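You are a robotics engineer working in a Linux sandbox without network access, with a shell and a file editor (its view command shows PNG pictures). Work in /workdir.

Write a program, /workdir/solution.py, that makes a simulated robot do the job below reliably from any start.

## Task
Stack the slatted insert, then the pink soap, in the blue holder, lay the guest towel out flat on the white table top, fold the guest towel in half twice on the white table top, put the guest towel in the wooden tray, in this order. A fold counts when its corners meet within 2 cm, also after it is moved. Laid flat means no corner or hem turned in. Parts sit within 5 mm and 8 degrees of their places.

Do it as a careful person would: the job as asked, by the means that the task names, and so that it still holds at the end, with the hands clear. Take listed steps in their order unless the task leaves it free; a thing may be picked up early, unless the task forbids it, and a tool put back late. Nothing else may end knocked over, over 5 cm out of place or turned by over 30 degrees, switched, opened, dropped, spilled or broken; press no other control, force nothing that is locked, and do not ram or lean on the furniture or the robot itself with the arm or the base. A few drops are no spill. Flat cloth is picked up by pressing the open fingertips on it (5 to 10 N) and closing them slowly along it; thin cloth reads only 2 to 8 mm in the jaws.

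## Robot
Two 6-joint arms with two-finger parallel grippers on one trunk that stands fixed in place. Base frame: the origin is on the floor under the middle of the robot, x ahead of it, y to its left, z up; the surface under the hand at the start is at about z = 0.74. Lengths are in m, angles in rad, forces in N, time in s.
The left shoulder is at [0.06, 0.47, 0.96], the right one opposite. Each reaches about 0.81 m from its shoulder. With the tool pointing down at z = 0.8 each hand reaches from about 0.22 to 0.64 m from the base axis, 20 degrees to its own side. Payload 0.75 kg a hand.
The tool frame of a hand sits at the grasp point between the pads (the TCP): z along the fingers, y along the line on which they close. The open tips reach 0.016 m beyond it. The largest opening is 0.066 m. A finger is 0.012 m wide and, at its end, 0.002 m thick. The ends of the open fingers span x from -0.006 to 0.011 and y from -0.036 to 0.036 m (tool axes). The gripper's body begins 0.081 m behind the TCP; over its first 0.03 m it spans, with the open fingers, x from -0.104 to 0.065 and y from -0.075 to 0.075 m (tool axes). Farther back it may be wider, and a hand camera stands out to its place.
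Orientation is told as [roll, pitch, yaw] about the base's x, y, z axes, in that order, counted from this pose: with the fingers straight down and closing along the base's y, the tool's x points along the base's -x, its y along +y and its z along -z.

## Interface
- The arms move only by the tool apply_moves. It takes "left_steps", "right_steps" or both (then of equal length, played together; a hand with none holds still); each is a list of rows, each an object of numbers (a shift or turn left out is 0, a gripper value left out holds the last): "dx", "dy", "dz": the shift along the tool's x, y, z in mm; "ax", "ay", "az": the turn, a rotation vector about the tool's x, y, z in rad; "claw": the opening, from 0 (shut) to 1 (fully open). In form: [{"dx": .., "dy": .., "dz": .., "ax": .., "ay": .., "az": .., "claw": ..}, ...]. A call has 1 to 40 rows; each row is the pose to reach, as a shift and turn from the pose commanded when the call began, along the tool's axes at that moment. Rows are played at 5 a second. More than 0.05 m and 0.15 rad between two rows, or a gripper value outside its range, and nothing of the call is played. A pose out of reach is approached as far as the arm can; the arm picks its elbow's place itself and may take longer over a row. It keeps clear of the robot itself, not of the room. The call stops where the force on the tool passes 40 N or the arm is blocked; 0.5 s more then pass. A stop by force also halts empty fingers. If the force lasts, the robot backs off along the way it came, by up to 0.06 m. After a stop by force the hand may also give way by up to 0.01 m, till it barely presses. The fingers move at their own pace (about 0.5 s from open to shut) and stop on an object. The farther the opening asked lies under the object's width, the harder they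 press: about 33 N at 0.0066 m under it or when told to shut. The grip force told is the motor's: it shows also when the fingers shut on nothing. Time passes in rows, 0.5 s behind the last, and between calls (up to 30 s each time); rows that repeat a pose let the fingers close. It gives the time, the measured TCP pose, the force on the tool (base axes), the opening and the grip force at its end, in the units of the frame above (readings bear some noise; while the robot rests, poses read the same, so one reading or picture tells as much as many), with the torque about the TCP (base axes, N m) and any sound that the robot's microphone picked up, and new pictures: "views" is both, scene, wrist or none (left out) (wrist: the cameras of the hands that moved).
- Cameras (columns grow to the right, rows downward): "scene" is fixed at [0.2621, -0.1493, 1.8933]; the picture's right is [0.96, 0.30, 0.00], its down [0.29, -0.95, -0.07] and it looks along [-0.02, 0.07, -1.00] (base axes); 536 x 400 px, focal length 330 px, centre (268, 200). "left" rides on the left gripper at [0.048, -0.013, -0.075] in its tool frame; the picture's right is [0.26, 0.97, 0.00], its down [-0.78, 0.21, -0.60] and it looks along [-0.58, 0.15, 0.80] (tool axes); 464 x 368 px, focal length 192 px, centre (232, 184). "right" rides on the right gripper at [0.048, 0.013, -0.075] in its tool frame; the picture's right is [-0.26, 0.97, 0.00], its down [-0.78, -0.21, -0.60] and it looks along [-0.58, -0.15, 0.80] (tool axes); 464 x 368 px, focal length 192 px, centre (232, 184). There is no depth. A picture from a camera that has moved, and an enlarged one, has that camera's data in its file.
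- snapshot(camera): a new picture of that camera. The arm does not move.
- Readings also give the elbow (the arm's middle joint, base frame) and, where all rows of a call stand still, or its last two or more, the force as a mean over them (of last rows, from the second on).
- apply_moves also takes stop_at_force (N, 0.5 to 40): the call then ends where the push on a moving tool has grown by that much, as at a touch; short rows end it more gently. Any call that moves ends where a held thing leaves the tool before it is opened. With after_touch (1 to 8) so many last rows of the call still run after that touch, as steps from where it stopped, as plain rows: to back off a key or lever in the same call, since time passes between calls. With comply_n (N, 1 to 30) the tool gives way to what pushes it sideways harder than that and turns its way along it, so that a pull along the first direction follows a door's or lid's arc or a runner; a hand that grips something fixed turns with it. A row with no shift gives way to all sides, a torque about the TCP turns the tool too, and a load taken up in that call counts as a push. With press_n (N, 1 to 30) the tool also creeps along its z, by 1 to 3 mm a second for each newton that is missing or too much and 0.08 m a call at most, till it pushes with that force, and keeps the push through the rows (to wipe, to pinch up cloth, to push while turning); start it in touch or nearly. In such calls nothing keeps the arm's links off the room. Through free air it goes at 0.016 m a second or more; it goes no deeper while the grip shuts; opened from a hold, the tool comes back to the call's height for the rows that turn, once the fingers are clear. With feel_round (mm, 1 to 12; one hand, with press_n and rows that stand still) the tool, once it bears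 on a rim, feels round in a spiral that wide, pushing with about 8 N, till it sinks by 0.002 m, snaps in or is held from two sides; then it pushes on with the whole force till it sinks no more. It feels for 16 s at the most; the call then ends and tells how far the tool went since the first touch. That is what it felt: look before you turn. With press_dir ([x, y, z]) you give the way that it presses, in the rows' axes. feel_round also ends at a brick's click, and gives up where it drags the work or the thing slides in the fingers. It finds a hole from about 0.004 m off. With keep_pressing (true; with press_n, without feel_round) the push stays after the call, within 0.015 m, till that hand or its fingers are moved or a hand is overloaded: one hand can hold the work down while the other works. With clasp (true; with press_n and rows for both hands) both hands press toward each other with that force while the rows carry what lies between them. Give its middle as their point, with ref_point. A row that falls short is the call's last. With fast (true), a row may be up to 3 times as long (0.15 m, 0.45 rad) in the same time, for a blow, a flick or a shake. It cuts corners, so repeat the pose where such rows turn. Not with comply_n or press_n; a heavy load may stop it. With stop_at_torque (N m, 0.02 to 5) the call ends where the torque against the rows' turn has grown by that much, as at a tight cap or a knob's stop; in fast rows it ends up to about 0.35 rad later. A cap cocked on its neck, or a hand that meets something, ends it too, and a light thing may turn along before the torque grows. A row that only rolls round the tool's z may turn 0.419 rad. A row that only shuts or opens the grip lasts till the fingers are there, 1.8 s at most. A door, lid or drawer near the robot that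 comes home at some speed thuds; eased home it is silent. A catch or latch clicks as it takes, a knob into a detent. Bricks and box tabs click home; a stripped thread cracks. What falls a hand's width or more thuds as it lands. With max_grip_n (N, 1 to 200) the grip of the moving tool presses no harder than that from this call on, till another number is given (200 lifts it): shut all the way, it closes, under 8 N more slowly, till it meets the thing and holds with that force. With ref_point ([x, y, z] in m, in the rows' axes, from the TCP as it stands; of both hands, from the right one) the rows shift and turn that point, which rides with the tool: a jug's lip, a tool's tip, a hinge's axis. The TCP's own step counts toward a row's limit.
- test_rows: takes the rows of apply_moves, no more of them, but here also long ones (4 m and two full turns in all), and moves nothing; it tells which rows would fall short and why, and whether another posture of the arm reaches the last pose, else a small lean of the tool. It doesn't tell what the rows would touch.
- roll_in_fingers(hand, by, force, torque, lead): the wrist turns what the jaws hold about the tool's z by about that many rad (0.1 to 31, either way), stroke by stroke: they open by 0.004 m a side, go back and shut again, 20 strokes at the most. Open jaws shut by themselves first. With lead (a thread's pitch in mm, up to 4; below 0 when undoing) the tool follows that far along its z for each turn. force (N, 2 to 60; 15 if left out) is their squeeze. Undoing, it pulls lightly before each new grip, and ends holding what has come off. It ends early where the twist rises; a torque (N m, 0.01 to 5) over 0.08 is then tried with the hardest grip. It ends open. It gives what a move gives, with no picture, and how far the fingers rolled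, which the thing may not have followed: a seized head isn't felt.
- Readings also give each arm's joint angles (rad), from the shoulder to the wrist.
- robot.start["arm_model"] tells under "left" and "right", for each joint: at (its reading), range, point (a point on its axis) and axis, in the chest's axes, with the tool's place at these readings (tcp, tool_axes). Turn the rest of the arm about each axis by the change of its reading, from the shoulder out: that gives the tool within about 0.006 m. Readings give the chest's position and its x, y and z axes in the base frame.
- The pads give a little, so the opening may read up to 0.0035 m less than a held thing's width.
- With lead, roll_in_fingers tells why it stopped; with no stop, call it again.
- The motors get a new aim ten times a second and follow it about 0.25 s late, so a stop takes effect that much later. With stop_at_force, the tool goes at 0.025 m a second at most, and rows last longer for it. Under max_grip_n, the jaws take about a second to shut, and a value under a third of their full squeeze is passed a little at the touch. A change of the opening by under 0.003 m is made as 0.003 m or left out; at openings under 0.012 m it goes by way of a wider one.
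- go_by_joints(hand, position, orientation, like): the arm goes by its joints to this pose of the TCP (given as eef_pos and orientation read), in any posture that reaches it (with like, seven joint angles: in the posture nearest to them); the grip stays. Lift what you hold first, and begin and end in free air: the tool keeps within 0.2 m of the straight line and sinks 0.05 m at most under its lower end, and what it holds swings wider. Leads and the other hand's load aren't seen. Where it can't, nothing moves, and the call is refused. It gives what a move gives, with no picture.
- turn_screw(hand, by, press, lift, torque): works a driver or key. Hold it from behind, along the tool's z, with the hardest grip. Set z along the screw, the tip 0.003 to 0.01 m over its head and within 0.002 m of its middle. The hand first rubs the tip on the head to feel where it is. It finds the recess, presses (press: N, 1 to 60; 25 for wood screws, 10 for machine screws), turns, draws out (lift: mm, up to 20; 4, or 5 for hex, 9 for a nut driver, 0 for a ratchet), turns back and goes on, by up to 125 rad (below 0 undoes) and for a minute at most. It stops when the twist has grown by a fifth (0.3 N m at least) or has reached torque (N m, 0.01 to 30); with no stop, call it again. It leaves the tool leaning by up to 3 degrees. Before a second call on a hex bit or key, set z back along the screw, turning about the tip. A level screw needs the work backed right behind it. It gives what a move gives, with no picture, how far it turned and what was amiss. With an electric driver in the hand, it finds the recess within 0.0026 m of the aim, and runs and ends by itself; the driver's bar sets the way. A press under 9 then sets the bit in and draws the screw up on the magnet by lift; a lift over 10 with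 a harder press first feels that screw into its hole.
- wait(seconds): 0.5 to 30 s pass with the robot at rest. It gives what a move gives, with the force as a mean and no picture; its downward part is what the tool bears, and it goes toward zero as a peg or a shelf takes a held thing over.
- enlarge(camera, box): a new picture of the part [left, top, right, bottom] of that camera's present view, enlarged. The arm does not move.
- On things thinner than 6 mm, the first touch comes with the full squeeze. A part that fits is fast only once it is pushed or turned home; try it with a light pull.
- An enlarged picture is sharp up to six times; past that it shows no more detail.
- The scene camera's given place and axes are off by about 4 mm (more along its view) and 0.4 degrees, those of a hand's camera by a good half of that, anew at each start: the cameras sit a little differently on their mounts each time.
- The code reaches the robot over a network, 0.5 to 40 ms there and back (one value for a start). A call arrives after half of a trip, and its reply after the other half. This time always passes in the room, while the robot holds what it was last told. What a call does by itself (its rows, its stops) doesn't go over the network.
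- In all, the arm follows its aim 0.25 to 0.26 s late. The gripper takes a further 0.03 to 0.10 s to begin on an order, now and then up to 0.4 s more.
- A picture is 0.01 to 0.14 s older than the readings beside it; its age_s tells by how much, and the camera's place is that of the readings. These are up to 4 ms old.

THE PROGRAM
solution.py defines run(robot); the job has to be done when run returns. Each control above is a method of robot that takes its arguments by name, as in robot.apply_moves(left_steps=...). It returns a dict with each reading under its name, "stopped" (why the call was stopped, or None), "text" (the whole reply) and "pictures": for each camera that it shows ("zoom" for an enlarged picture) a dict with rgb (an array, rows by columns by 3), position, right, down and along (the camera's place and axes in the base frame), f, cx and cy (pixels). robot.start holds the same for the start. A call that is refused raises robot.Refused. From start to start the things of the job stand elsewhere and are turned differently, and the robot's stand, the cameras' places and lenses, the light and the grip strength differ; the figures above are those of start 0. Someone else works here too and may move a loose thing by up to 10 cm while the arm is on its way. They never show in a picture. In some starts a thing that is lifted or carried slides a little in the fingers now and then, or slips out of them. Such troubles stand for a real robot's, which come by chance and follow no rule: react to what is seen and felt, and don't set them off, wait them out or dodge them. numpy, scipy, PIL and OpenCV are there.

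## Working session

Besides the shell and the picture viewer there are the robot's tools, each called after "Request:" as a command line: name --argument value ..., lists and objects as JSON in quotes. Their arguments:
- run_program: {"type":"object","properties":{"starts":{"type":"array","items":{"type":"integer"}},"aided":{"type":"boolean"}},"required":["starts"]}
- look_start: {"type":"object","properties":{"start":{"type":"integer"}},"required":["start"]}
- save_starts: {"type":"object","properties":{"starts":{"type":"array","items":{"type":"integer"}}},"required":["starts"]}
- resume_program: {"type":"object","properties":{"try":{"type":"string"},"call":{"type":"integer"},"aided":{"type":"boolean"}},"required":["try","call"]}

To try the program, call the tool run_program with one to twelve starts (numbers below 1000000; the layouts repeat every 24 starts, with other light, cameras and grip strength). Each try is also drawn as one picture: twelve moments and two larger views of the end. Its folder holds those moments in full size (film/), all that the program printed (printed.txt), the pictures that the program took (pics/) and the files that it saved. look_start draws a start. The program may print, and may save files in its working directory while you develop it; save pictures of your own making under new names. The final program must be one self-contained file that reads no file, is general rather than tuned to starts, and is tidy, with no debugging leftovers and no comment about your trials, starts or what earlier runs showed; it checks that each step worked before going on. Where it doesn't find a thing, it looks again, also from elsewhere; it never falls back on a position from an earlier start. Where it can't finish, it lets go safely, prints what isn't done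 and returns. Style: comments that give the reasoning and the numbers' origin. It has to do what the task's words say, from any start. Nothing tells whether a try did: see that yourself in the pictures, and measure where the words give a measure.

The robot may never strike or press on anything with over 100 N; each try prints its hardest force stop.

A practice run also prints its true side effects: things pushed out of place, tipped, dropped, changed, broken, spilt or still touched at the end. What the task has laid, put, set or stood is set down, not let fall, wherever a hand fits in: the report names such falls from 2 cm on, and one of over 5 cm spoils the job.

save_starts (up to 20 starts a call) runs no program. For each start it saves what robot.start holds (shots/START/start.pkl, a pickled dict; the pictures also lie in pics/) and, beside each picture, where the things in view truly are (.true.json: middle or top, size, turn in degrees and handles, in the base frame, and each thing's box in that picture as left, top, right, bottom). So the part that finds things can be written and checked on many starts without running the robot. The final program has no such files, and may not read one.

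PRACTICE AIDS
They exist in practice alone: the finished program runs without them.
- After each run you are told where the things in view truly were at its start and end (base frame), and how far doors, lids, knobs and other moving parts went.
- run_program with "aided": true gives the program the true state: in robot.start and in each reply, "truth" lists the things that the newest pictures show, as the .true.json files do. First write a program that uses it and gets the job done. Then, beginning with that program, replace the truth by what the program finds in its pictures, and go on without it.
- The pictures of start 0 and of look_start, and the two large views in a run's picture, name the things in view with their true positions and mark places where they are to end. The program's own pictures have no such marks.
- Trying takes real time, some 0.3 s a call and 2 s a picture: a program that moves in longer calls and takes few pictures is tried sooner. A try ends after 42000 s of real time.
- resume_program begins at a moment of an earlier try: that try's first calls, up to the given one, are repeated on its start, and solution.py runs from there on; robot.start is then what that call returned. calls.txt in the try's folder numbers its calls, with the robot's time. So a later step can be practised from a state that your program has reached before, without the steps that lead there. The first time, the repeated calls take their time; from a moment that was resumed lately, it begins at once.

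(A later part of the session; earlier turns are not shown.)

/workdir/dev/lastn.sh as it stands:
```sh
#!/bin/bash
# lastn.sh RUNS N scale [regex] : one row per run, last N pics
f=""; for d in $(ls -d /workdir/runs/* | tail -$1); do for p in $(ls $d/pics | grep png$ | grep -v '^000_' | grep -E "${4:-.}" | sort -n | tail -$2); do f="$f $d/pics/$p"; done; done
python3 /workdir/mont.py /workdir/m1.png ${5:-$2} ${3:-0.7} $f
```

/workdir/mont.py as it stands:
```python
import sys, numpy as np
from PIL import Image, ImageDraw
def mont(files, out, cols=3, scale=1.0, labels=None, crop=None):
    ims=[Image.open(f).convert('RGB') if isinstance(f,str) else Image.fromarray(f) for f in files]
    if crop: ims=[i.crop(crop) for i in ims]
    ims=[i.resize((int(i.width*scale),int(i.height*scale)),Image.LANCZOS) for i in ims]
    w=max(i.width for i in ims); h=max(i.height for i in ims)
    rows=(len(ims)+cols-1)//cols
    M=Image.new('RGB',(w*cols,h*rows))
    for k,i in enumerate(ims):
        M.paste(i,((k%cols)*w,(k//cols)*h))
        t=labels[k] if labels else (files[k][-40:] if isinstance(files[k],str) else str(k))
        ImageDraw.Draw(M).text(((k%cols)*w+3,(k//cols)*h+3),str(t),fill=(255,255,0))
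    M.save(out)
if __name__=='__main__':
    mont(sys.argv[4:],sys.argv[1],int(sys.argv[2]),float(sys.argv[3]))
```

Request:
resume_program --try "035_start3" --call 132 --aided true

```text
start 3: the program ran to its end; ended at 242 s after 18 calls; force stops 0; side effects: none; picture: runs/066_start3/film.png
truly, at the start (base frame, m): soap holder middle [0.629, 0.221, 0.748], turned -28.0 degrees; slatted insert middle [0.513, 0.506, 0.748], turned 166.0 degrees; guest soap middle [0.664, 0.379, 0.753], turned 119.0 degrees; guest towel middle [0.306, 0.349, 0.761], its own corners [[0.305, 0.44, 0.743], [0.262, 0.318, 0.743], [0.317, 0.212, 0.743], [0.381, 0.451, 0.743]], 28% lying open; white table top top [0.57, 0.03, 0.74], turned -90.0 degrees; towel tray top [0.564, -0.248, 0.746], turned -107.0 degrees; wooden tray middle [0.564, -0.248, 0.751], turned -107.0 degrees
truly, at the end (base frame, m): soap holder middle [0.629, 0.221, 0.748], turned -28.0 degrees; slatted insert middle [0.513, 0.506, 0.748], turned 166.0 degrees; guest soap middle [0.664, 0.379, 0.753], turned 119.0 degrees; guest towel middle [0.405, 0.045, 0.754], its own corners [[0.474, 0.049, 0.766], [0.468, -0.062, 0.744], [0.466, -0.057, 0.749], [0.476, 0.02, 0.783]], 27% lying open; white table top top [0.57, 0.03, 0.74], turned -90.0 degrees; towel tray top [0.564, -0.248, 0.746], turned -107.0 degrees; wooden tray middle [0.564, -0.248, 0.751], turned -107.0 degrees
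variant 2 (0.064, 0.01, 0.8, 0.82)
pinch left e[3 1] z13.9 F10 gap14.4 12N
 crease -1.6 -3.6degheld [[-25, 132, 57], [0, 0, 0], [-2, 5, 6], [-16, 118, 59]] [467, -62, 743] 0.0104 0.836
end [[6, 111, 22], [0, 0, 0], [-2, 5, 5], [8, 82, 39]] [468, -62, 744] 0.0603 0.791
 crease -1.8 -3.8deg[199, 142]
```

Request:
resume_program --try "035_start3" --call 132 --aided true

```text
start 3: the program ran to its end; ended at 249 s after 24 calls; force stops 0; side effects: none; picture: runs/067_start3/film.png
truly, at the start (base frame, m): soap holder middle [0.629, 0.221, 0.748], turned -28.0 degrees; slatted insert middle [0.513, 0.506, 0.748], turned 166.0 degrees; guest soap middle [0.664, 0.379, 0.753], turned 119.0 degrees; guest towel middle [0.306, 0.349, 0.761], its own corners [[0.305, 0.44, 0.743], [0.262, 0.318, 0.743], [0.317, 0.212, 0.743], [0.381, 0.451, 0.743]], 28% lying open; white table top top [0.57, 0.03, 0.74], turned -90.0 degrees; towel tray top [0.564, -0.248, 0.746], turned -107.0 degrees; wooden tray middle [0.564, -0.248, 0.751], turned -107.0 degrees
truly, at the end (base frame, m): soap holder middle [0.629, 0.221, 0.748], turned -28.0 degrees; slatted insert middle [0.513, 0.506, 0.748], turned 166.0 degrees; guest soap middle [0.664, 0.379, 0.753], turned 119.0 degrees; guest towel middle [0.322, 0.013, 0.75], its own corners [[0.38, -0.057, 0.758], [0.456, -0.057, 0.743], [0.453, -0.053, 0.749], [0.199, -0.103, 0.741]], 40% lying open; white table top top [0.57, 0.03, 0.74], turned -90.0 degrees; towel tray top [0.564, -0.248, 0.746], turned -107.0 degrees; wooden tray middle [0.564, -0.248, 0.751], turned -107.0 degrees
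variant 3 (0.045, 0.012, 0.8, 0.8)
pinch left e[3 1] z14.3 F10 gap4.8 17N
 crease -46.3 -32.0deg -> [50, -112] crease -20.8 -10.4deg -> [27, -148] crease -12.1 -15.6deg -> [18, -202] crease 4.6 -9.2degheld [[-76, 0, 15], [0, 0, 0], [-3, 4, 6], [-197, 29, 39]] [456, -57, 743] 0.0041 0.804
end [[-76, 0, 15], [0, 0, 0], [-3, 4, 6], [-257, -46, -2]] [456, -57, 743] 0.0599 0.769
 crease 4.3 -9.0deg[264, 214]
```

```bash
cd /workdir && dev/lastn.sh 4 2 0.7 zoom 4
```

```text
(no output)
```

View /workdir/m1.png

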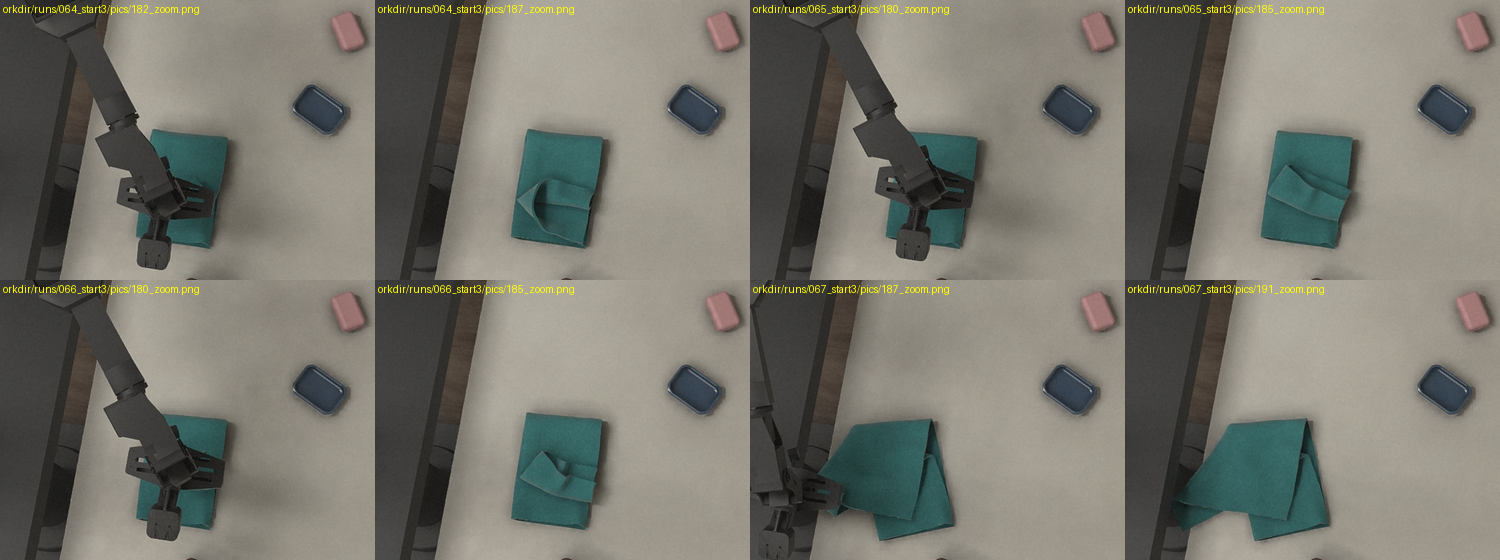

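```bash
cd /workdir && ls && cat dev/motion.py
```

```text
dev
m1.png
mont.py
pics
runs
shots
solution.py
start0
import numpy as np
from scipy.spatial.transform import Rotation as Rot

# ---------------------------------------------------------------- arm geometry
HANDS = ('left', 'right')
SIDE = {'left': 1.0, 'right': -1.0}
SHOULDER = {h: np.array([0.06, 0.47 * SIDE[h], 0.96]) for h in HANDS}
UPPER_ARM, FOREARM, WRIST_TO_TCP = 0.3059, 0.300, 0.1997   # from the arm model's joint points
ELBOW_BEND = 0.1963      # the upper arm's line is offset from its joint's zero by this angle
TIP = 0.016              # the fingertips reach this far beyond the TCP
MAX_GAP = 0.066
DOWN = np.diag([-1.0, 1.0, -1.0])   # tool axes with the fingers down, closing along y
TABLE_Z = 0.74
FRICTION = np.array([5.0, 11.0, 11.0, 2.0, 6.0, 8.0]) * 1e-3
STIFFNESS = np.array([43.0, 265.0, 227.0, 10.4, 37.0, 10.4])


def unit(v):
    v = np.asarray(v, float)
    return v / max(np.linalg.norm(v), 1e-9)


def heading(v):
    return float(np.arctan2(v[1], v[0]))


def along(angle):
    return np.array([np.cos(angle), np.sin(angle)])


def wrap(angle, period=2 * np.pi):
    return (angle + period / 2) % period - period / 2


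def dist(a, b):
    return float(np.linalg.norm(np.asarray(a)[:2] - np.asarray(b)[:2]))


def cross(a, b):
    return a[..., 0] * b[..., 1] - a[..., 1] * b[..., 0]


def pose(xy, z, yaw, lean=(0.0, 0.0)):
    return np.array([xy[0], xy[1], z, yaw, lean[0], lean[1]], float)


def shifted(p, dx=0.0, dy=0.0, dz=0.0):
    return p + [dx, dy, dz, 0, 0, 0]


def at_height(p, z):
    return shifted(p, dz=z - p[2])


def frame(p):
    R = Rot.from_rotvec([p[5], -p[4], 0]).as_matrix() @ Rot.from_euler('z', p[3]).as_matrix() @ DOWN
    return p[:3] - TIP * R[:, 2], R


def midway(a, b):
    return (a[0] + b[0]) / 2, a[1] @ Rot.from_rotvec(Rot.from_matrix(a[1].T @ b[1]).as_rotvec() / 2).as_matrix()


def azimuth(hand, xy):
    return heading(np.asarray(xy)[:2] - SHOULDER[hand][:2])


def pose_of(hand, tcp, R):
    z = R[:, 2]
    lean = unit(z[:2]) * np.arccos(np.clip(-z[2], -1, 1))
    level = Rot.from_rotvec([-lean[1], lean[0], 0]).as_matrix() @ R @ DOWN
    tip = tcp + TIP * z
    az = azimuth(hand, tip)
    return pose(tip, tip[2], az + wrap(heading(level[:, 0]) - az), lean)


def inverse(hand, tcp, R):
    w = tcp - WRIST_TO_TCP * R[:, 2] - SHOULDER[hand]
    r = np.hypot(w[0], w[1])
    c = (w @ w - UPPER_ARM ** 2 - FOREARM ** 2) / (2 * UPPER_ARM * FOREARM)
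    elbow = np.arccos(np.clip(c, -1, 1))
    upper = np.arctan2(r, w[2]) - np.arctan2(FOREARM * np.sin(elbow), UPPER_ARM + FOREARM * np.cos(elbow))
    M = Rot.from_euler('ZY', [heading(w), upper + elbow]).as_matrix().T @ R
    return np.array([heading(w), upper - ELBOW_BEND, elbow + ELBOW_BEND, np.arctan2(M[1, 2], M[0, 2]),
                     np.arccos(np.clip(M[2, 2], -1, 1)), np.arctan2(M[2, 1], -M[2, 0])])


def forward(hand, q):
    upper = Rot.from_euler('ZY', [q[0], q[1] + ELBOW_BEND]).as_matrix()
    fore = Rot.from_euler('ZY', [q[0], q[1] + q[2]]).as_matrix()
    R = fore @ Rot.from_euler('ZYZ', q[3:]).as_matrix()
    return SHOULDER[hand] + UPPER_ARM * upper[:, 2] + FOREARM * fore[:, 2] + WRIST_TO_TCP * R[:, 2], R


def sag(q):
    fore = np.sin(q[1] + q[2])
    return np.array([0, -0.012 * np.sin(q[1] + ELBOW_BEND) - 0.010 * fore, -0.011 * fore, 0, 0, 0])


def yielding(hand, q, force):
    lever = np.array([forward(hand, q + d)[0][2] - forward(hand, q - d)[0][2] for d in np.eye(6) * 1e-4]) / 2e-4
    return -force * lever / STIFFNESS


def stretch(hand, p):
    tcp, R = frame(p)
    return np.linalg.norm(tcp - WRIST_TO_TCP * R[:, 2] - SHOULDER[hand])


def within_reach(hand, p, limit=0.586):
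    """The pose, leaning away from the shoulder by as much more as the arm needs to get there."""
    out = np.r_[0, 0, 0, 0, along(azimuth(hand, p))]
    low, high = 0.0, 0.0 if stretch(hand, p) <= limit else 1.3
    while high - low > 1e-3:
        middle = (low + high) / 2
        low, high = (low, middle) if stretch(hand, p + out * middle) <= limit else (middle, high)
    return p + out * high


class Arms:
    def __init__(self, robot):
        self.robot = robot
        self.reply = robot.start if 'left_eef_pos' in robot.start else robot.wait(seconds=0.5)
        self.command, self.aim, self.drag = {}, {}, {}
        self.log = []
        for h in HANDS:
            self.anchor(h)

    def frame(self, hand):
        R = Rot.from_euler('xyz', self.reply[hand + '_orientation']).as_matrix() @ DOWN
        return np.array(self.reply[hand + '_eef_pos'], float), R

    def where(self, hand):
        return pose_of(hand, *self.frame(hand))

    def gap(self, hand):
        return self.reply[hand + '_finger_gap']

    def anchor(self, hand):
        q = inverse(hand, *self.frame(hand))
        self.command[hand] = forward(hand, q + sag(q))
        self.aim[hand] = self.where(hand)
        self.drag[hand] = np.zeros(6)

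    def sync(self, hand):
        tcp, R = self.command[hand]
        try:
            self.reply = self.robot.go_by_joints(hand=hand, position=tcp.tolist(),
                                                 orientation=Rot.from_matrix(R @ DOWN).as_euler('xyz').tolist())
        except self.robot.Refused as e:
            print('refused', e)

    def rows(self, hand, frames, claws=None):
        tcp0, R0 = self.command[hand]
        rows = []
        for k, (tcp, R) in enumerate(frames):
            values = [*(R0.T @ (tcp - tcp0) * 1000), *Rot.from_matrix(R0.T @ R).as_rotvec()]
            row = dict(zip(('dx', 'dy', 'dz', 'ax', 'ay', 'az'), map(float, values)))
            if claws is not None:
                row['claw'] = float(np.clip(claws[k] / MAX_GAP, 0, 1))
            rows.append(row)
        return rows

    def play(self, frames, claws=None, **options):
        if any(np.linalg.norm(f[0][0] - self.command[h][0]) > 0.045 or
               Rot.from_matrix(f[0][1].T @ self.command[h][1]).magnitude() > 0.14 for h, f in frames.items()):
            frames = {h: [midway(self.command[h], f[0])] + f for h, f in frames.items()}
            return self.play(frames, claws and {h: [c[0], *c] for h, c in claws.items()}, **options)
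        count = len(next(iter(frames.values())))
        for i in range(0, count, 40):
            steps = {h + '_steps': self.rows(h, f[i:i + 40], claws[h][i:i + 40] if claws and h in claws else None)
                     for h, f in frames.items()}
            self.reply = self.robot.apply_moves(**steps, **(options if i + 40 >= count else {}))
            for h, f in frames.items():
                self.command[h] = f[i:i + 40][-1]
            self.log.append((dict(self.command), dict(self.aim), {k: v for k, v in self.reply.items() if k != 'pictures'}))
            short = [h for h in frames if any(k.startswith(h + ' hand out of reach') for k in self.reply)]
            if self.reply['stopped'] or short:
                print('   !!', self.reply['stopped'], [v for k, v in self.reply.items() if 'out of reach' in k])
                for h in frames if self.reply['stopped'] else short:
                    self.anchor(h)
                return False
        return True

    def move(self, paths, step=0.04, gap=None, force=0.0, **options):
        paths = {h: [self.aim[h]] + list(np.atleast_2d(p)) for h, p in paths.items()}
        poses = {h: [] for h in paths}
        for k in range(1, len(next(iter(paths.values())))):
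            n = 1
            for p in paths.values():
                turn = abs(p[k][3] - p[k - 1][3]) + np.linalg.norm(p[k][4:] - p[k - 1][4:])
                n = max(n, int(np.ceil(np.linalg.norm(p[k][:3] - p[k - 1][:3]) / min(step, 0.03) - 1e-6)), int(np.ceil(turn / 0.11)))
            for h, p in paths.items():
                poses[h] += [within_reach(h, between, 0.589) for between in np.linspace(p[k - 1], p[k], n + 1)[1:]]
        frames = {}
        for h, line in poses.items():
            last = inverse(h, *frame(self.aim[h]))
            frames[h] = []
            for p in line:
                q = inverse(h, *frame(p))
                want = np.clip(self.drag[h] + (q - last) * 4, -FRICTION, FRICTION)
                self.drag[h] = want
                frames[h].append(forward(h, q + sag(q) + self.drag[h] + (yielding(h, q, force) if force else 0)))
                last = q
            self.aim[h] = line[-1]
        claws = None if gap is None else {h: [gap] * len(frames[h]) for h in frames}
        return self.play(frames, claws, **options)

    def settle(self, hands, tolerance=0.0015, tries=3):
        for _ in range(tries):
            frames = {}
            for h in hands:
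                if np.linalg.norm(self.where(h)[:3] - self.aim[h][:3]) <= tolerance:
                    continue
                want, now = inverse(h, *frame(self.aim[h])), inverse(h, *self.frame(h))
                command, error = inverse(h, *self.command[h]), want - now
                edge = want + sag(want) + np.sign(error) * FRICTION * 0.8
                goal = np.where((edge - command - error) * error > 0, edge, command + error)
                frames[h] = [forward(h, np.where(abs(error) > 0.0015, goal, command))]
            if not frames or not self.play(frames):
                break

    def jaws(self, hands, gap, rows=1, **options):
        claws = {h: [*np.linspace(self.gap(h), max(gap, 0.015), rows + 1)[1:-1], gap] for h in hands}
        return self.play({h: [self.command[h]] * rows for h in hands}, claws, **options)

    def press(self, hands, force, rows=1):
        frames = {}
        for h in hands:
            q = inverse(h, *frame(self.aim[h]))
            frames[h] = [forward(h, q + sag(q) + self.drag[h] + yielding(h, q, force))] * rows
        return self.play(frames)

    def bear(self, hands, force):
        for _ in range(25):
            before = {h: self.where(h)[2] for h in hands}
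            for h in hands:
                self.aim[h] = at_height(self.aim[h], before[h] - 0.001)
            self.press(hands, 2.0)
            if all(before[h] - self.where(h)[2] < 0.0005 for h in hands):
                break
        for h in hands:
            self.aim[h], self.drag[h] = at_height(self.aim[h], self.where(h)[2]), np.zeros(6)
        self.press(hands, force)
```

```bash
cd /workdir && cat dev/vision.py dev/dbg.py solution.py dev/lastn.sh dev/last.sh dev/show.sh
```

```text
import cv2
from motion import *

# ---------------------------------------------------------------- pictures
COLOURS = {'soap': (-0.25, 0.06), 'insert': (-0.19, -0.26), 'holder': (0.20, 0.23), 'tray': (-0.21, -0.13)}


class View:
    def __init__(self, picture, white=None):
        self.origin = np.array(picture['position'], float)
        self.axes = np.array([picture['right'], picture['down'], picture['along']], float)
        self.focal, self.centre = picture['f'], np.array([picture['cx'], picture['cy']]) - 0.5
        log = np.log(cv2.GaussianBlur(np.asarray(picture['rgb'], np.float32), (0, 0), 0.8) + 3)
        tone = np.dstack([log[..., 1] - log[..., 0], log[..., 2] - log[..., 1], log.mean(2)])
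        if white is None:
            plain = tone[np.hypot(tone[..., 0] + 0.04, tone[..., 1] + 0.08) < 0.15]
            white = np.median(plain[plain[:, 2] >= np.percentile(plain[:, 2], 80)], 0)
        self.white, self.tone = white, tone - white

    def pixel(self, points):
        d = (np.asarray(points) - self.origin) @ self.axes.T
        return self.centre + self.focal * d[..., :2] / np.maximum(d[..., 2:], 1e-3)

    def ground(self, pixels, z):
        uv = (np.asarray(pixels, float) - self.centre) / self.focal
        ray = uv @ self.axes[:2] + self.axes[2]
        return self.origin[:2] + ray[..., :2] * (z - self.origin[2]) / np.minimum(ray[..., 2:], -0.02)

    def mask(self, thing):
        a, b = self.tone[..., 0], self.tone[..., 1]
        if thing == 'towel':
            return (a > 0.2) & (b < 0.5 * a + 0.02)
        colour = np.array(COLOURS[thing])
        share = self.tone[..., :2] @ colour / (colour @ colour)
        return (share > 0.42) & (abs(cross(unit(colour), self.tone[..., :2])) < 0.03 + 0.07 * share)

    def outlines(self, thing, z):
        mask = cv2.morphologyEx(self.mask(thing).astype(np.uint8), cv2.MORPH_CLOSE, np.ones((3, 3), np.uint8))
        found = cv2.findContours(mask, cv2.RETR_EXTERNAL, cv2.CHAIN_APPROX_NONE)[0]
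        found = sorted(found, key=cv2.contourArea, reverse=True)[:8]
        return [self.ground(c[:, 0], z) for c in found if len(c) > 12]

    def flat(self, image, centre, half, z, cell=0.001, outside=0.0):
        line = np.arange(-round(half / cell), round(half / cell) + 1) * cell
        x, y = np.meshgrid(centre[0] + line, centre[1] + line)
        uv = self.pixel(np.dstack([x, y, np.full_like(x, z)])).astype(np.float32)
        return cv2.remap(image.astype(np.float32), uv[..., 0], uv[..., 1], cv2.INTER_LINEAR, borderValue=outside)


def area(outline):
    return abs(cv2.contourArea(outline.astype(np.float32)))


def fit_line(points):
    vx, vy, x, y = cv2.fitLine((points * 1000).astype(np.float32), cv2.DIST_HUBER, 1.5, 0.01, 0.001).ravel()
    return np.array([x, y]) / 1000, np.array([vx, vy], float)


def meet(a, b):
    return a[0] + a[1] * cross(b[0] - a[0], b[1]) / cross(a[1], b[1])


def bounding_box(outline):
    (x, y), (w, h), degrees = cv2.minAreaRect((outline * 1000).astype(np.float32))
    angle = np.radians(degrees) + (np.pi / 2 if h > w else 0)
    return np.array([x, y]) / 1000, max(w, h) / 1000, min(w, h) / 1000, wrap(angle, np.pi)


def quadrangle(outline):
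    centre, length, width, angle = bounding_box(outline)
    lines = []
    for k in range(4):
        out = along(angle + k * np.pi / 2)
        across, reach = (width, length) if k % 2 == 0 else (length, width)
        d = outline - centre
        side = outline[(d @ out > reach / 4) & (abs(cross(out, d)) < across / 2 - 0.02)]
        lines.append(fit_line(side) if len(side) > 5 else (centre + out * reach / 2, np.array([-out[1], out[0]])))
    return np.array([meet(lines[k], lines[(k + 1) % 4]) for k in range(4)])


def by_place(corners):
    """near left, near right, far right, far left"""
    right, left = np.split(corners[np.argsort(corners[:, 1])], 2)
    right, left = right[np.argsort(right[:, 0])], left[np.argsort(left[:, 0])]
    return np.array([left[0], right[0], right[1], left[1]])
import numpy as np, pickle
from vision import *
np.set_printoptions(precision=3,suppress=True,linewidth=170)
def proj(p, X):
    d=np.array(X)-np.array(p['position'])
    z=d@np.array(p['along'])
    return np.stack([p['cx']+p['f']*(d@np.array(p['right']))/z, p['cy']+p['f']*(d@np.array(p['down']))/z],-1)
class D:
    def __init__(s,a):
        s.a=a; s.r=a.robot; s.scene=s.r.start['pictures'].get('scene') or s.r.snapshot(camera='scene')['pictures']['scene']
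    def look(s,c=(.38,.08,.75),half=.3,tag=''):
        u=proj(s.scene,c); w=s.scene['f']*half/1.15
        box=[max(0,u[0]-w),max(0,u[1]-w),min(536,u[0]+w),min(400,u[1]+w)]
        z=s.r.enlarge(camera='scene',box=[int(b) for b in box]); s.zoom=z["pictures"]["zoom"]; s.truth={t['name']:t for t in z.get('truth',[])}
        t=s.truth.get('guest towel')
        if t:
            C=np.array(t['own_corners'])
            print(tag,'towel',{k:v for k,v in t.items() if k not in('name','corners','centre')},[float(np.linalg.norm(C[i]-C[j]).round(3)) for i,j in [(0,1),(1,2),(2,3),(3,0),(0,2),(1,3)]])
            return C
    def st(s,h,tag=''):
        a=s.a; r=a.reply
        print(tag,h,'t',r['time_s'],'at',a.where(h),'err',np.round((a.where(h)-a.aim[h])*1000).astype(int),'F',r[h+'_contact_force'],'gap',r[h+'_finger_gap'],r[h+'_gripper_force'])
    def save(s): pickle.dump(s.a.log,open('log.pkl','wb'))
def park(a,hs):
    a.move({h:[at_height(a.aim[h],max(a.aim[h][2],.86)),pose([.3,.45*SIDE[h]],1.0,0)] for h in hs})
def level(h,xy,yaw):
    for dy in sorted(np.arange(-1.5,1.51,.1),key=abs):
        for t in np.arange(0,.76,.02):
            az=azimuth(h,xy); y=az+wrap(yaw+dy-az,np.pi)
            p=pose(xy,TABLE_Z,y,along(y)*t)
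            if stretch(h,p)<.588: return p
def pinch(d,P,op=.04,depth=.014,rows=8,views=None):
    a=d.a; V={'views':views} if views else {}
    a.move({h:[at_height(p,.85),at_height(p,.765)] for h,p in P.items()},gap=op); 
    for h in P: d.st(h,'hover')
    a.settle(list(P))
    for h in P: d.st(h,'settled')
    a.move({h:at_height(p,TABLE_Z-depth) for h,p in P.items()},step=.008,**V)
    for h in P: d.st(h,'down')
    a.jaws(list(P),0.,rows); a.jaws(list(P),0.,1,**V)
    for h in P: d.st(h,'shut')
def pinch(d,P,op=.04,force=5,rows=4,views=None):
    a=d.a; V={'views':views} if views else {}
    a.move({h:[at_height(p,max(.82,min(.9,a.aim[h][2]))),at_height(p,.77)] for h,p in P.items()},gap=op); 
    a.move({h:at_height(p,.754+.011*np.linalg.norm(p[4:])) for h,p in P.items()},step=.005)
    a.settle(list(P),.002,2); a.touch(list(P)); a.press(list(P),force)
    for h in P: d.st(h,'down')
    a.jaws(list(P),0.,rows,**V)
    for h in P: d.st(h,'shut')
def seq(*L): return {h:[l[h] for l in L] for h in L[0]}
def outward(h,xy,yaw):
    az=azimuth(h,xy); yaw=az+np.clip(wrap(yaw-az),-2.8,2.8)
    for dy in np.arange(0,3,.1):
        y=yaw+np.sign(az-yaw)*dy
        for t in np.arange(0,.7,.02):
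            p=pose(xy,TABLE_Z,y,along(y)*t)
            if stretch(h,p)<.588: return p

def lofted(h,xy,z,yaw,limit=.58):
    out=along(azimuth(h,xy)); lo,hi=0.,1.5
    if stretch(h,pose(xy,z,yaw))<=limit: return pose(xy,z,yaw)
    for _ in range(14):
        m=(lo+hi)/2
        if stretch(h,pose(xy,z,yaw,out*m))<=limit: hi=m
        else: lo=m
    return pose(xy,z,yaw,out*hi)
def carry(a,W,step=.03,**k):
    """W: hand -> list of (x,y,z,yaw)"""
    W={h:[a.aim[h][:4]]+[np.array(w,float) for w in ws] for h,ws in W.items()}
    P={h:[] for h in W}
    for i in range(1,len(next(iter(W.values())))):
        n=max(1,*[int(np.ceil(max(np.linalg.norm(w[i][:3]-w[i-1][:3])/step,abs(w[i][3]-w[i-1][3])/.1))) for w in W.values()])
        for h,w in W.items(): P[h]+=[lofted(h,q[:2],q[2],q[3]) for q in np.linspace(w[i-1],w[i],n+1)[1:]]
    for h in P:
        extra=a.aim[h][4:]-lofted(h,a.aim[h][:2],a.aim[h][2],a.aim[h][3])[4:]
        n=min(len(P[h]),8)
        for i in range(n): P[h][i][4:]+=extra*(1-(i+1)/n)
    return a.move(P,step=step,**k)
def both(a,W,half=.185,yc=.135,yaw=.785,**k):
    return carry(a,{h:[(x,yc+half*SIDE[h],z,-yaw*SIDE[h]) for x,z in W] for h in HANDS},**k)
def bear(a,hs,f=4,n=8):
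    for _ in range(4):
        z={h:a.where(h)[2] for h in hs}
        a.play({h:[a.command[h]]*n for h in hs},press_n=f); n=3
        if all(z[h]-a.where(h)[2]<.0007 for h in hs): break
    for h in hs:
        tcp,R=a.command[h]; drop=(a.frame(h)[0]-frame(a.aim[h])[0])@R[:,2]
        a.aim[h]=a.aim[h]+np.r_[R[:,2]*drop,0,0,0]; a.command[h]=(tcp+R[:,2]*(drop+.004),R)
def pinch2(d,P,op=.04,f=4,grip=15,views=None):
    a=d.a; V={'views':views} if views else {}
    a.move({h:[at_height(p,max(.82,min(.9,a.aim[h][2]))),at_height(p,.77)] for h,p in P.items()},gap=op); 
    a.move({h:at_height(p,p[2]+.014+.011*np.linalg.norm(p[4:])) for h,p in P.items()},step=.005)
    a.settle(list(P),.002,2); bear(a,list(P),f)
    for h in P: d.st(h,'down')
    if views:
        for h in P: a.robot.snapshot(camera=h)
    a.jaws(list(P),0.,1,max_grip_n=grip,**V)
    for h in P: d.st(h,'shut')

def pinch(d,P,op=.04,f=7,grip=15,rows=1,views=None,quiet=False,high=.82):
    a=d.a; V={'views':views} if views else {}
    a.move({h:[at_height(p,max(high,min(.9,a.aim[h][2]))),shifted(p,dz=.03)] for h,p in P.items()},gap=op); 
    a.move({h:shifted(p,dz=.006+.011*np.linalg.norm(p[4:])) for h,p in P.items()},step=.005)
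    a.bear(list(P),f)
    o={h:'e%s z%.1f F%.0f'%(np.round((a.where(h)-a.aim[h])[:2]*1000).astype(int),(a.where(h)[2]-.74)*1000,a.reply[h+'_contact_force'][2]) for h in P}
    if views:
        for h in P: a.robot.snapshot(camera=h)
    a.jaws(list(P),0.,rows,max_grip_n=grip,**V)
    for h in P:
        o[h]+=' gap%.1f %.0fN'%(a.gap(h)*1000,a.reply[h+'_gripper_force'])
        if not quiet: print('pinch',h,o[h])
    return o
import io,contextlib
def quiet(d,c=(.40,.13,.75),half=.24):
    with contextlib.redirect_stdout(io.StringIO()): return d.look(c=c,half=half)
def take(d,K,B,dep=.017):
    a=d.a; todo=list(K)
    for _ in range(3):
        C=quiet(d)
        pinch(d,{h:outward(h,C[K[h],:2]+along(B[h])*dep,B[h]) for h in todo},op=.06,f=6,high=.78)
        a.move({h:shifted(a.aim[h],dz=.02) for h in todo},step=.01)
        todo=[h for h in K if a.gap(h)<.0015]
        if not todo: return
    raise SystemExit
def variant(V):
    import os
    f='/workdir/dev/counter'; n=int(open(f).read()) if os.path.exists(f) else 0
    open(f,'w').write(str(n+1)); print('variant',n,V[n%len(V)]); return V[n%len(V)]
def mm(v): return (np.asarray(v)*1000).round().astype(int).tolist()
def shovel(tip,z,d,t,g,yaw):
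    """pose with the lower fingertip at tip,z; pointing along unit d"""
    r=g/2+.002
    return pose(np.asarray(tip)+d*r*np.cos(t),z+r*np.sin(t),yaw,d*t)
import sys; sys.path.insert(0,'/workdir/dev')
from dbg import *
def run(robot):
    a=Arms(robot); d=D(a); L,R='left','right'
    for h in HANDS: a.sync(h)
    op,dep,tilt,zr=variant([(.055,.010,.8,.80),(.055,.016,.8,.82),(.064,.010,.8,.82),(.045,.012,.8,.80)])
    def rep(t):
        C=quiet(d)
        if t: print(t,mm(C-C[1]),mm(C[1]),a.gap(L),d.truth['guest towel']['top_z'])
        return View(d.zoom)
    Q=by_place(quadrangle(rep('').outlines('towel',.747)[0]))
    e1,e0=(Q[1]+Q[2])/2,(Q[0]+Q[3])/2; u=unit(e1-e0); n=np.array([-u[1],u[0]]); Ln=dist(e0,e1); yaw=heading(u)
    def crease(v):
        o=np.vstack(v.outlines('towel',.757)[:2])-(e0+e1)/2; o=o[(abs(o@n)<.055)&(o@u<.04)]
        o=o[o@u<np.percentile(o@u,10)+.012]
        p,t=fit_line(np.c_[o@n,o@u]); c=p[1]-p[0]*t[1]/t[0]; print(' crease %.1f %.1fdeg'%(c*1000,np.degrees(t[1]/t[0])),end=''); return c,t[1]/t[0]
    at=lambda s,z,t,k=0:pose(e0+u*s+n*(.006+k),z,yaw,u*t)
    pinch(d,{L:at(dep,.746,tilt)},op=op,f=7,grip=15)
    s=Ln-.08; k=0
    a.move({L:[at(.035,.80,.7),at(.09,.85,.4),at(.17,.865,.1),at(Ln-.15,.85,0),at(s,zr+.005,0)]})
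    for _ in range(4):
        c,ang=crease(rep(''))
        if c>-.0085: break
        s+=min(.03,1.7*(-.007-c)); k+=ang*.2; a.move({L:at(s,zr,0,k)},step=.01); print(' ->',mm([Ln-s,k]),end='')
    rep('held')
    a.jaws([L],.06,1); a.move({L:shifted(a.aim[L],dz=.04)},step=.01); park(a,[L])
    v=rep('end'); crease(v); print(mm(bounding_box(v.outlines('towel',.755)[0])[1:3]))
#!/bin/bash
# lastn.sh RUNS N scale [regex] : one row per run, last N pics
f=""; for d in $(ls -d /workdir/runs/* | tail -$1); do for p in $(ls $d/pics | grep png$ | grep -v '^000_' | grep -E "${4:-.}" | sort -n | tail -$2); do f="$f $d/pics/$p"; done; done
python3 /workdir/mont.py /workdir/m1.png ${5:-$2} ${3:-0.7} $f
#!/bin/bash
# last.sh N cols scale [regex] : montage of last N pics of the newest run
d=$(ls -d /workdir/runs/* | tail -1); tail -1 $d/calls.txt; cd $d/pics; python3 /workdir/mont.py /workdir/m1.png ${2:-4} ${3:-0.7} $(ls *.png | grep -v '^000_' | grep -E "${4:-.}" | sort -n | tail -$1)
#!/bin/bash
# show.sh run pattern cols scale
d=$(ls -d /workdir/runs/$1* | head -1); cd $d/pics; python3 /workdir/mont.py /workdir/m1.png ${3:-4} ${4:-0.8} $(ls *.png | grep -v '^000_' | grep -E "$2")
```

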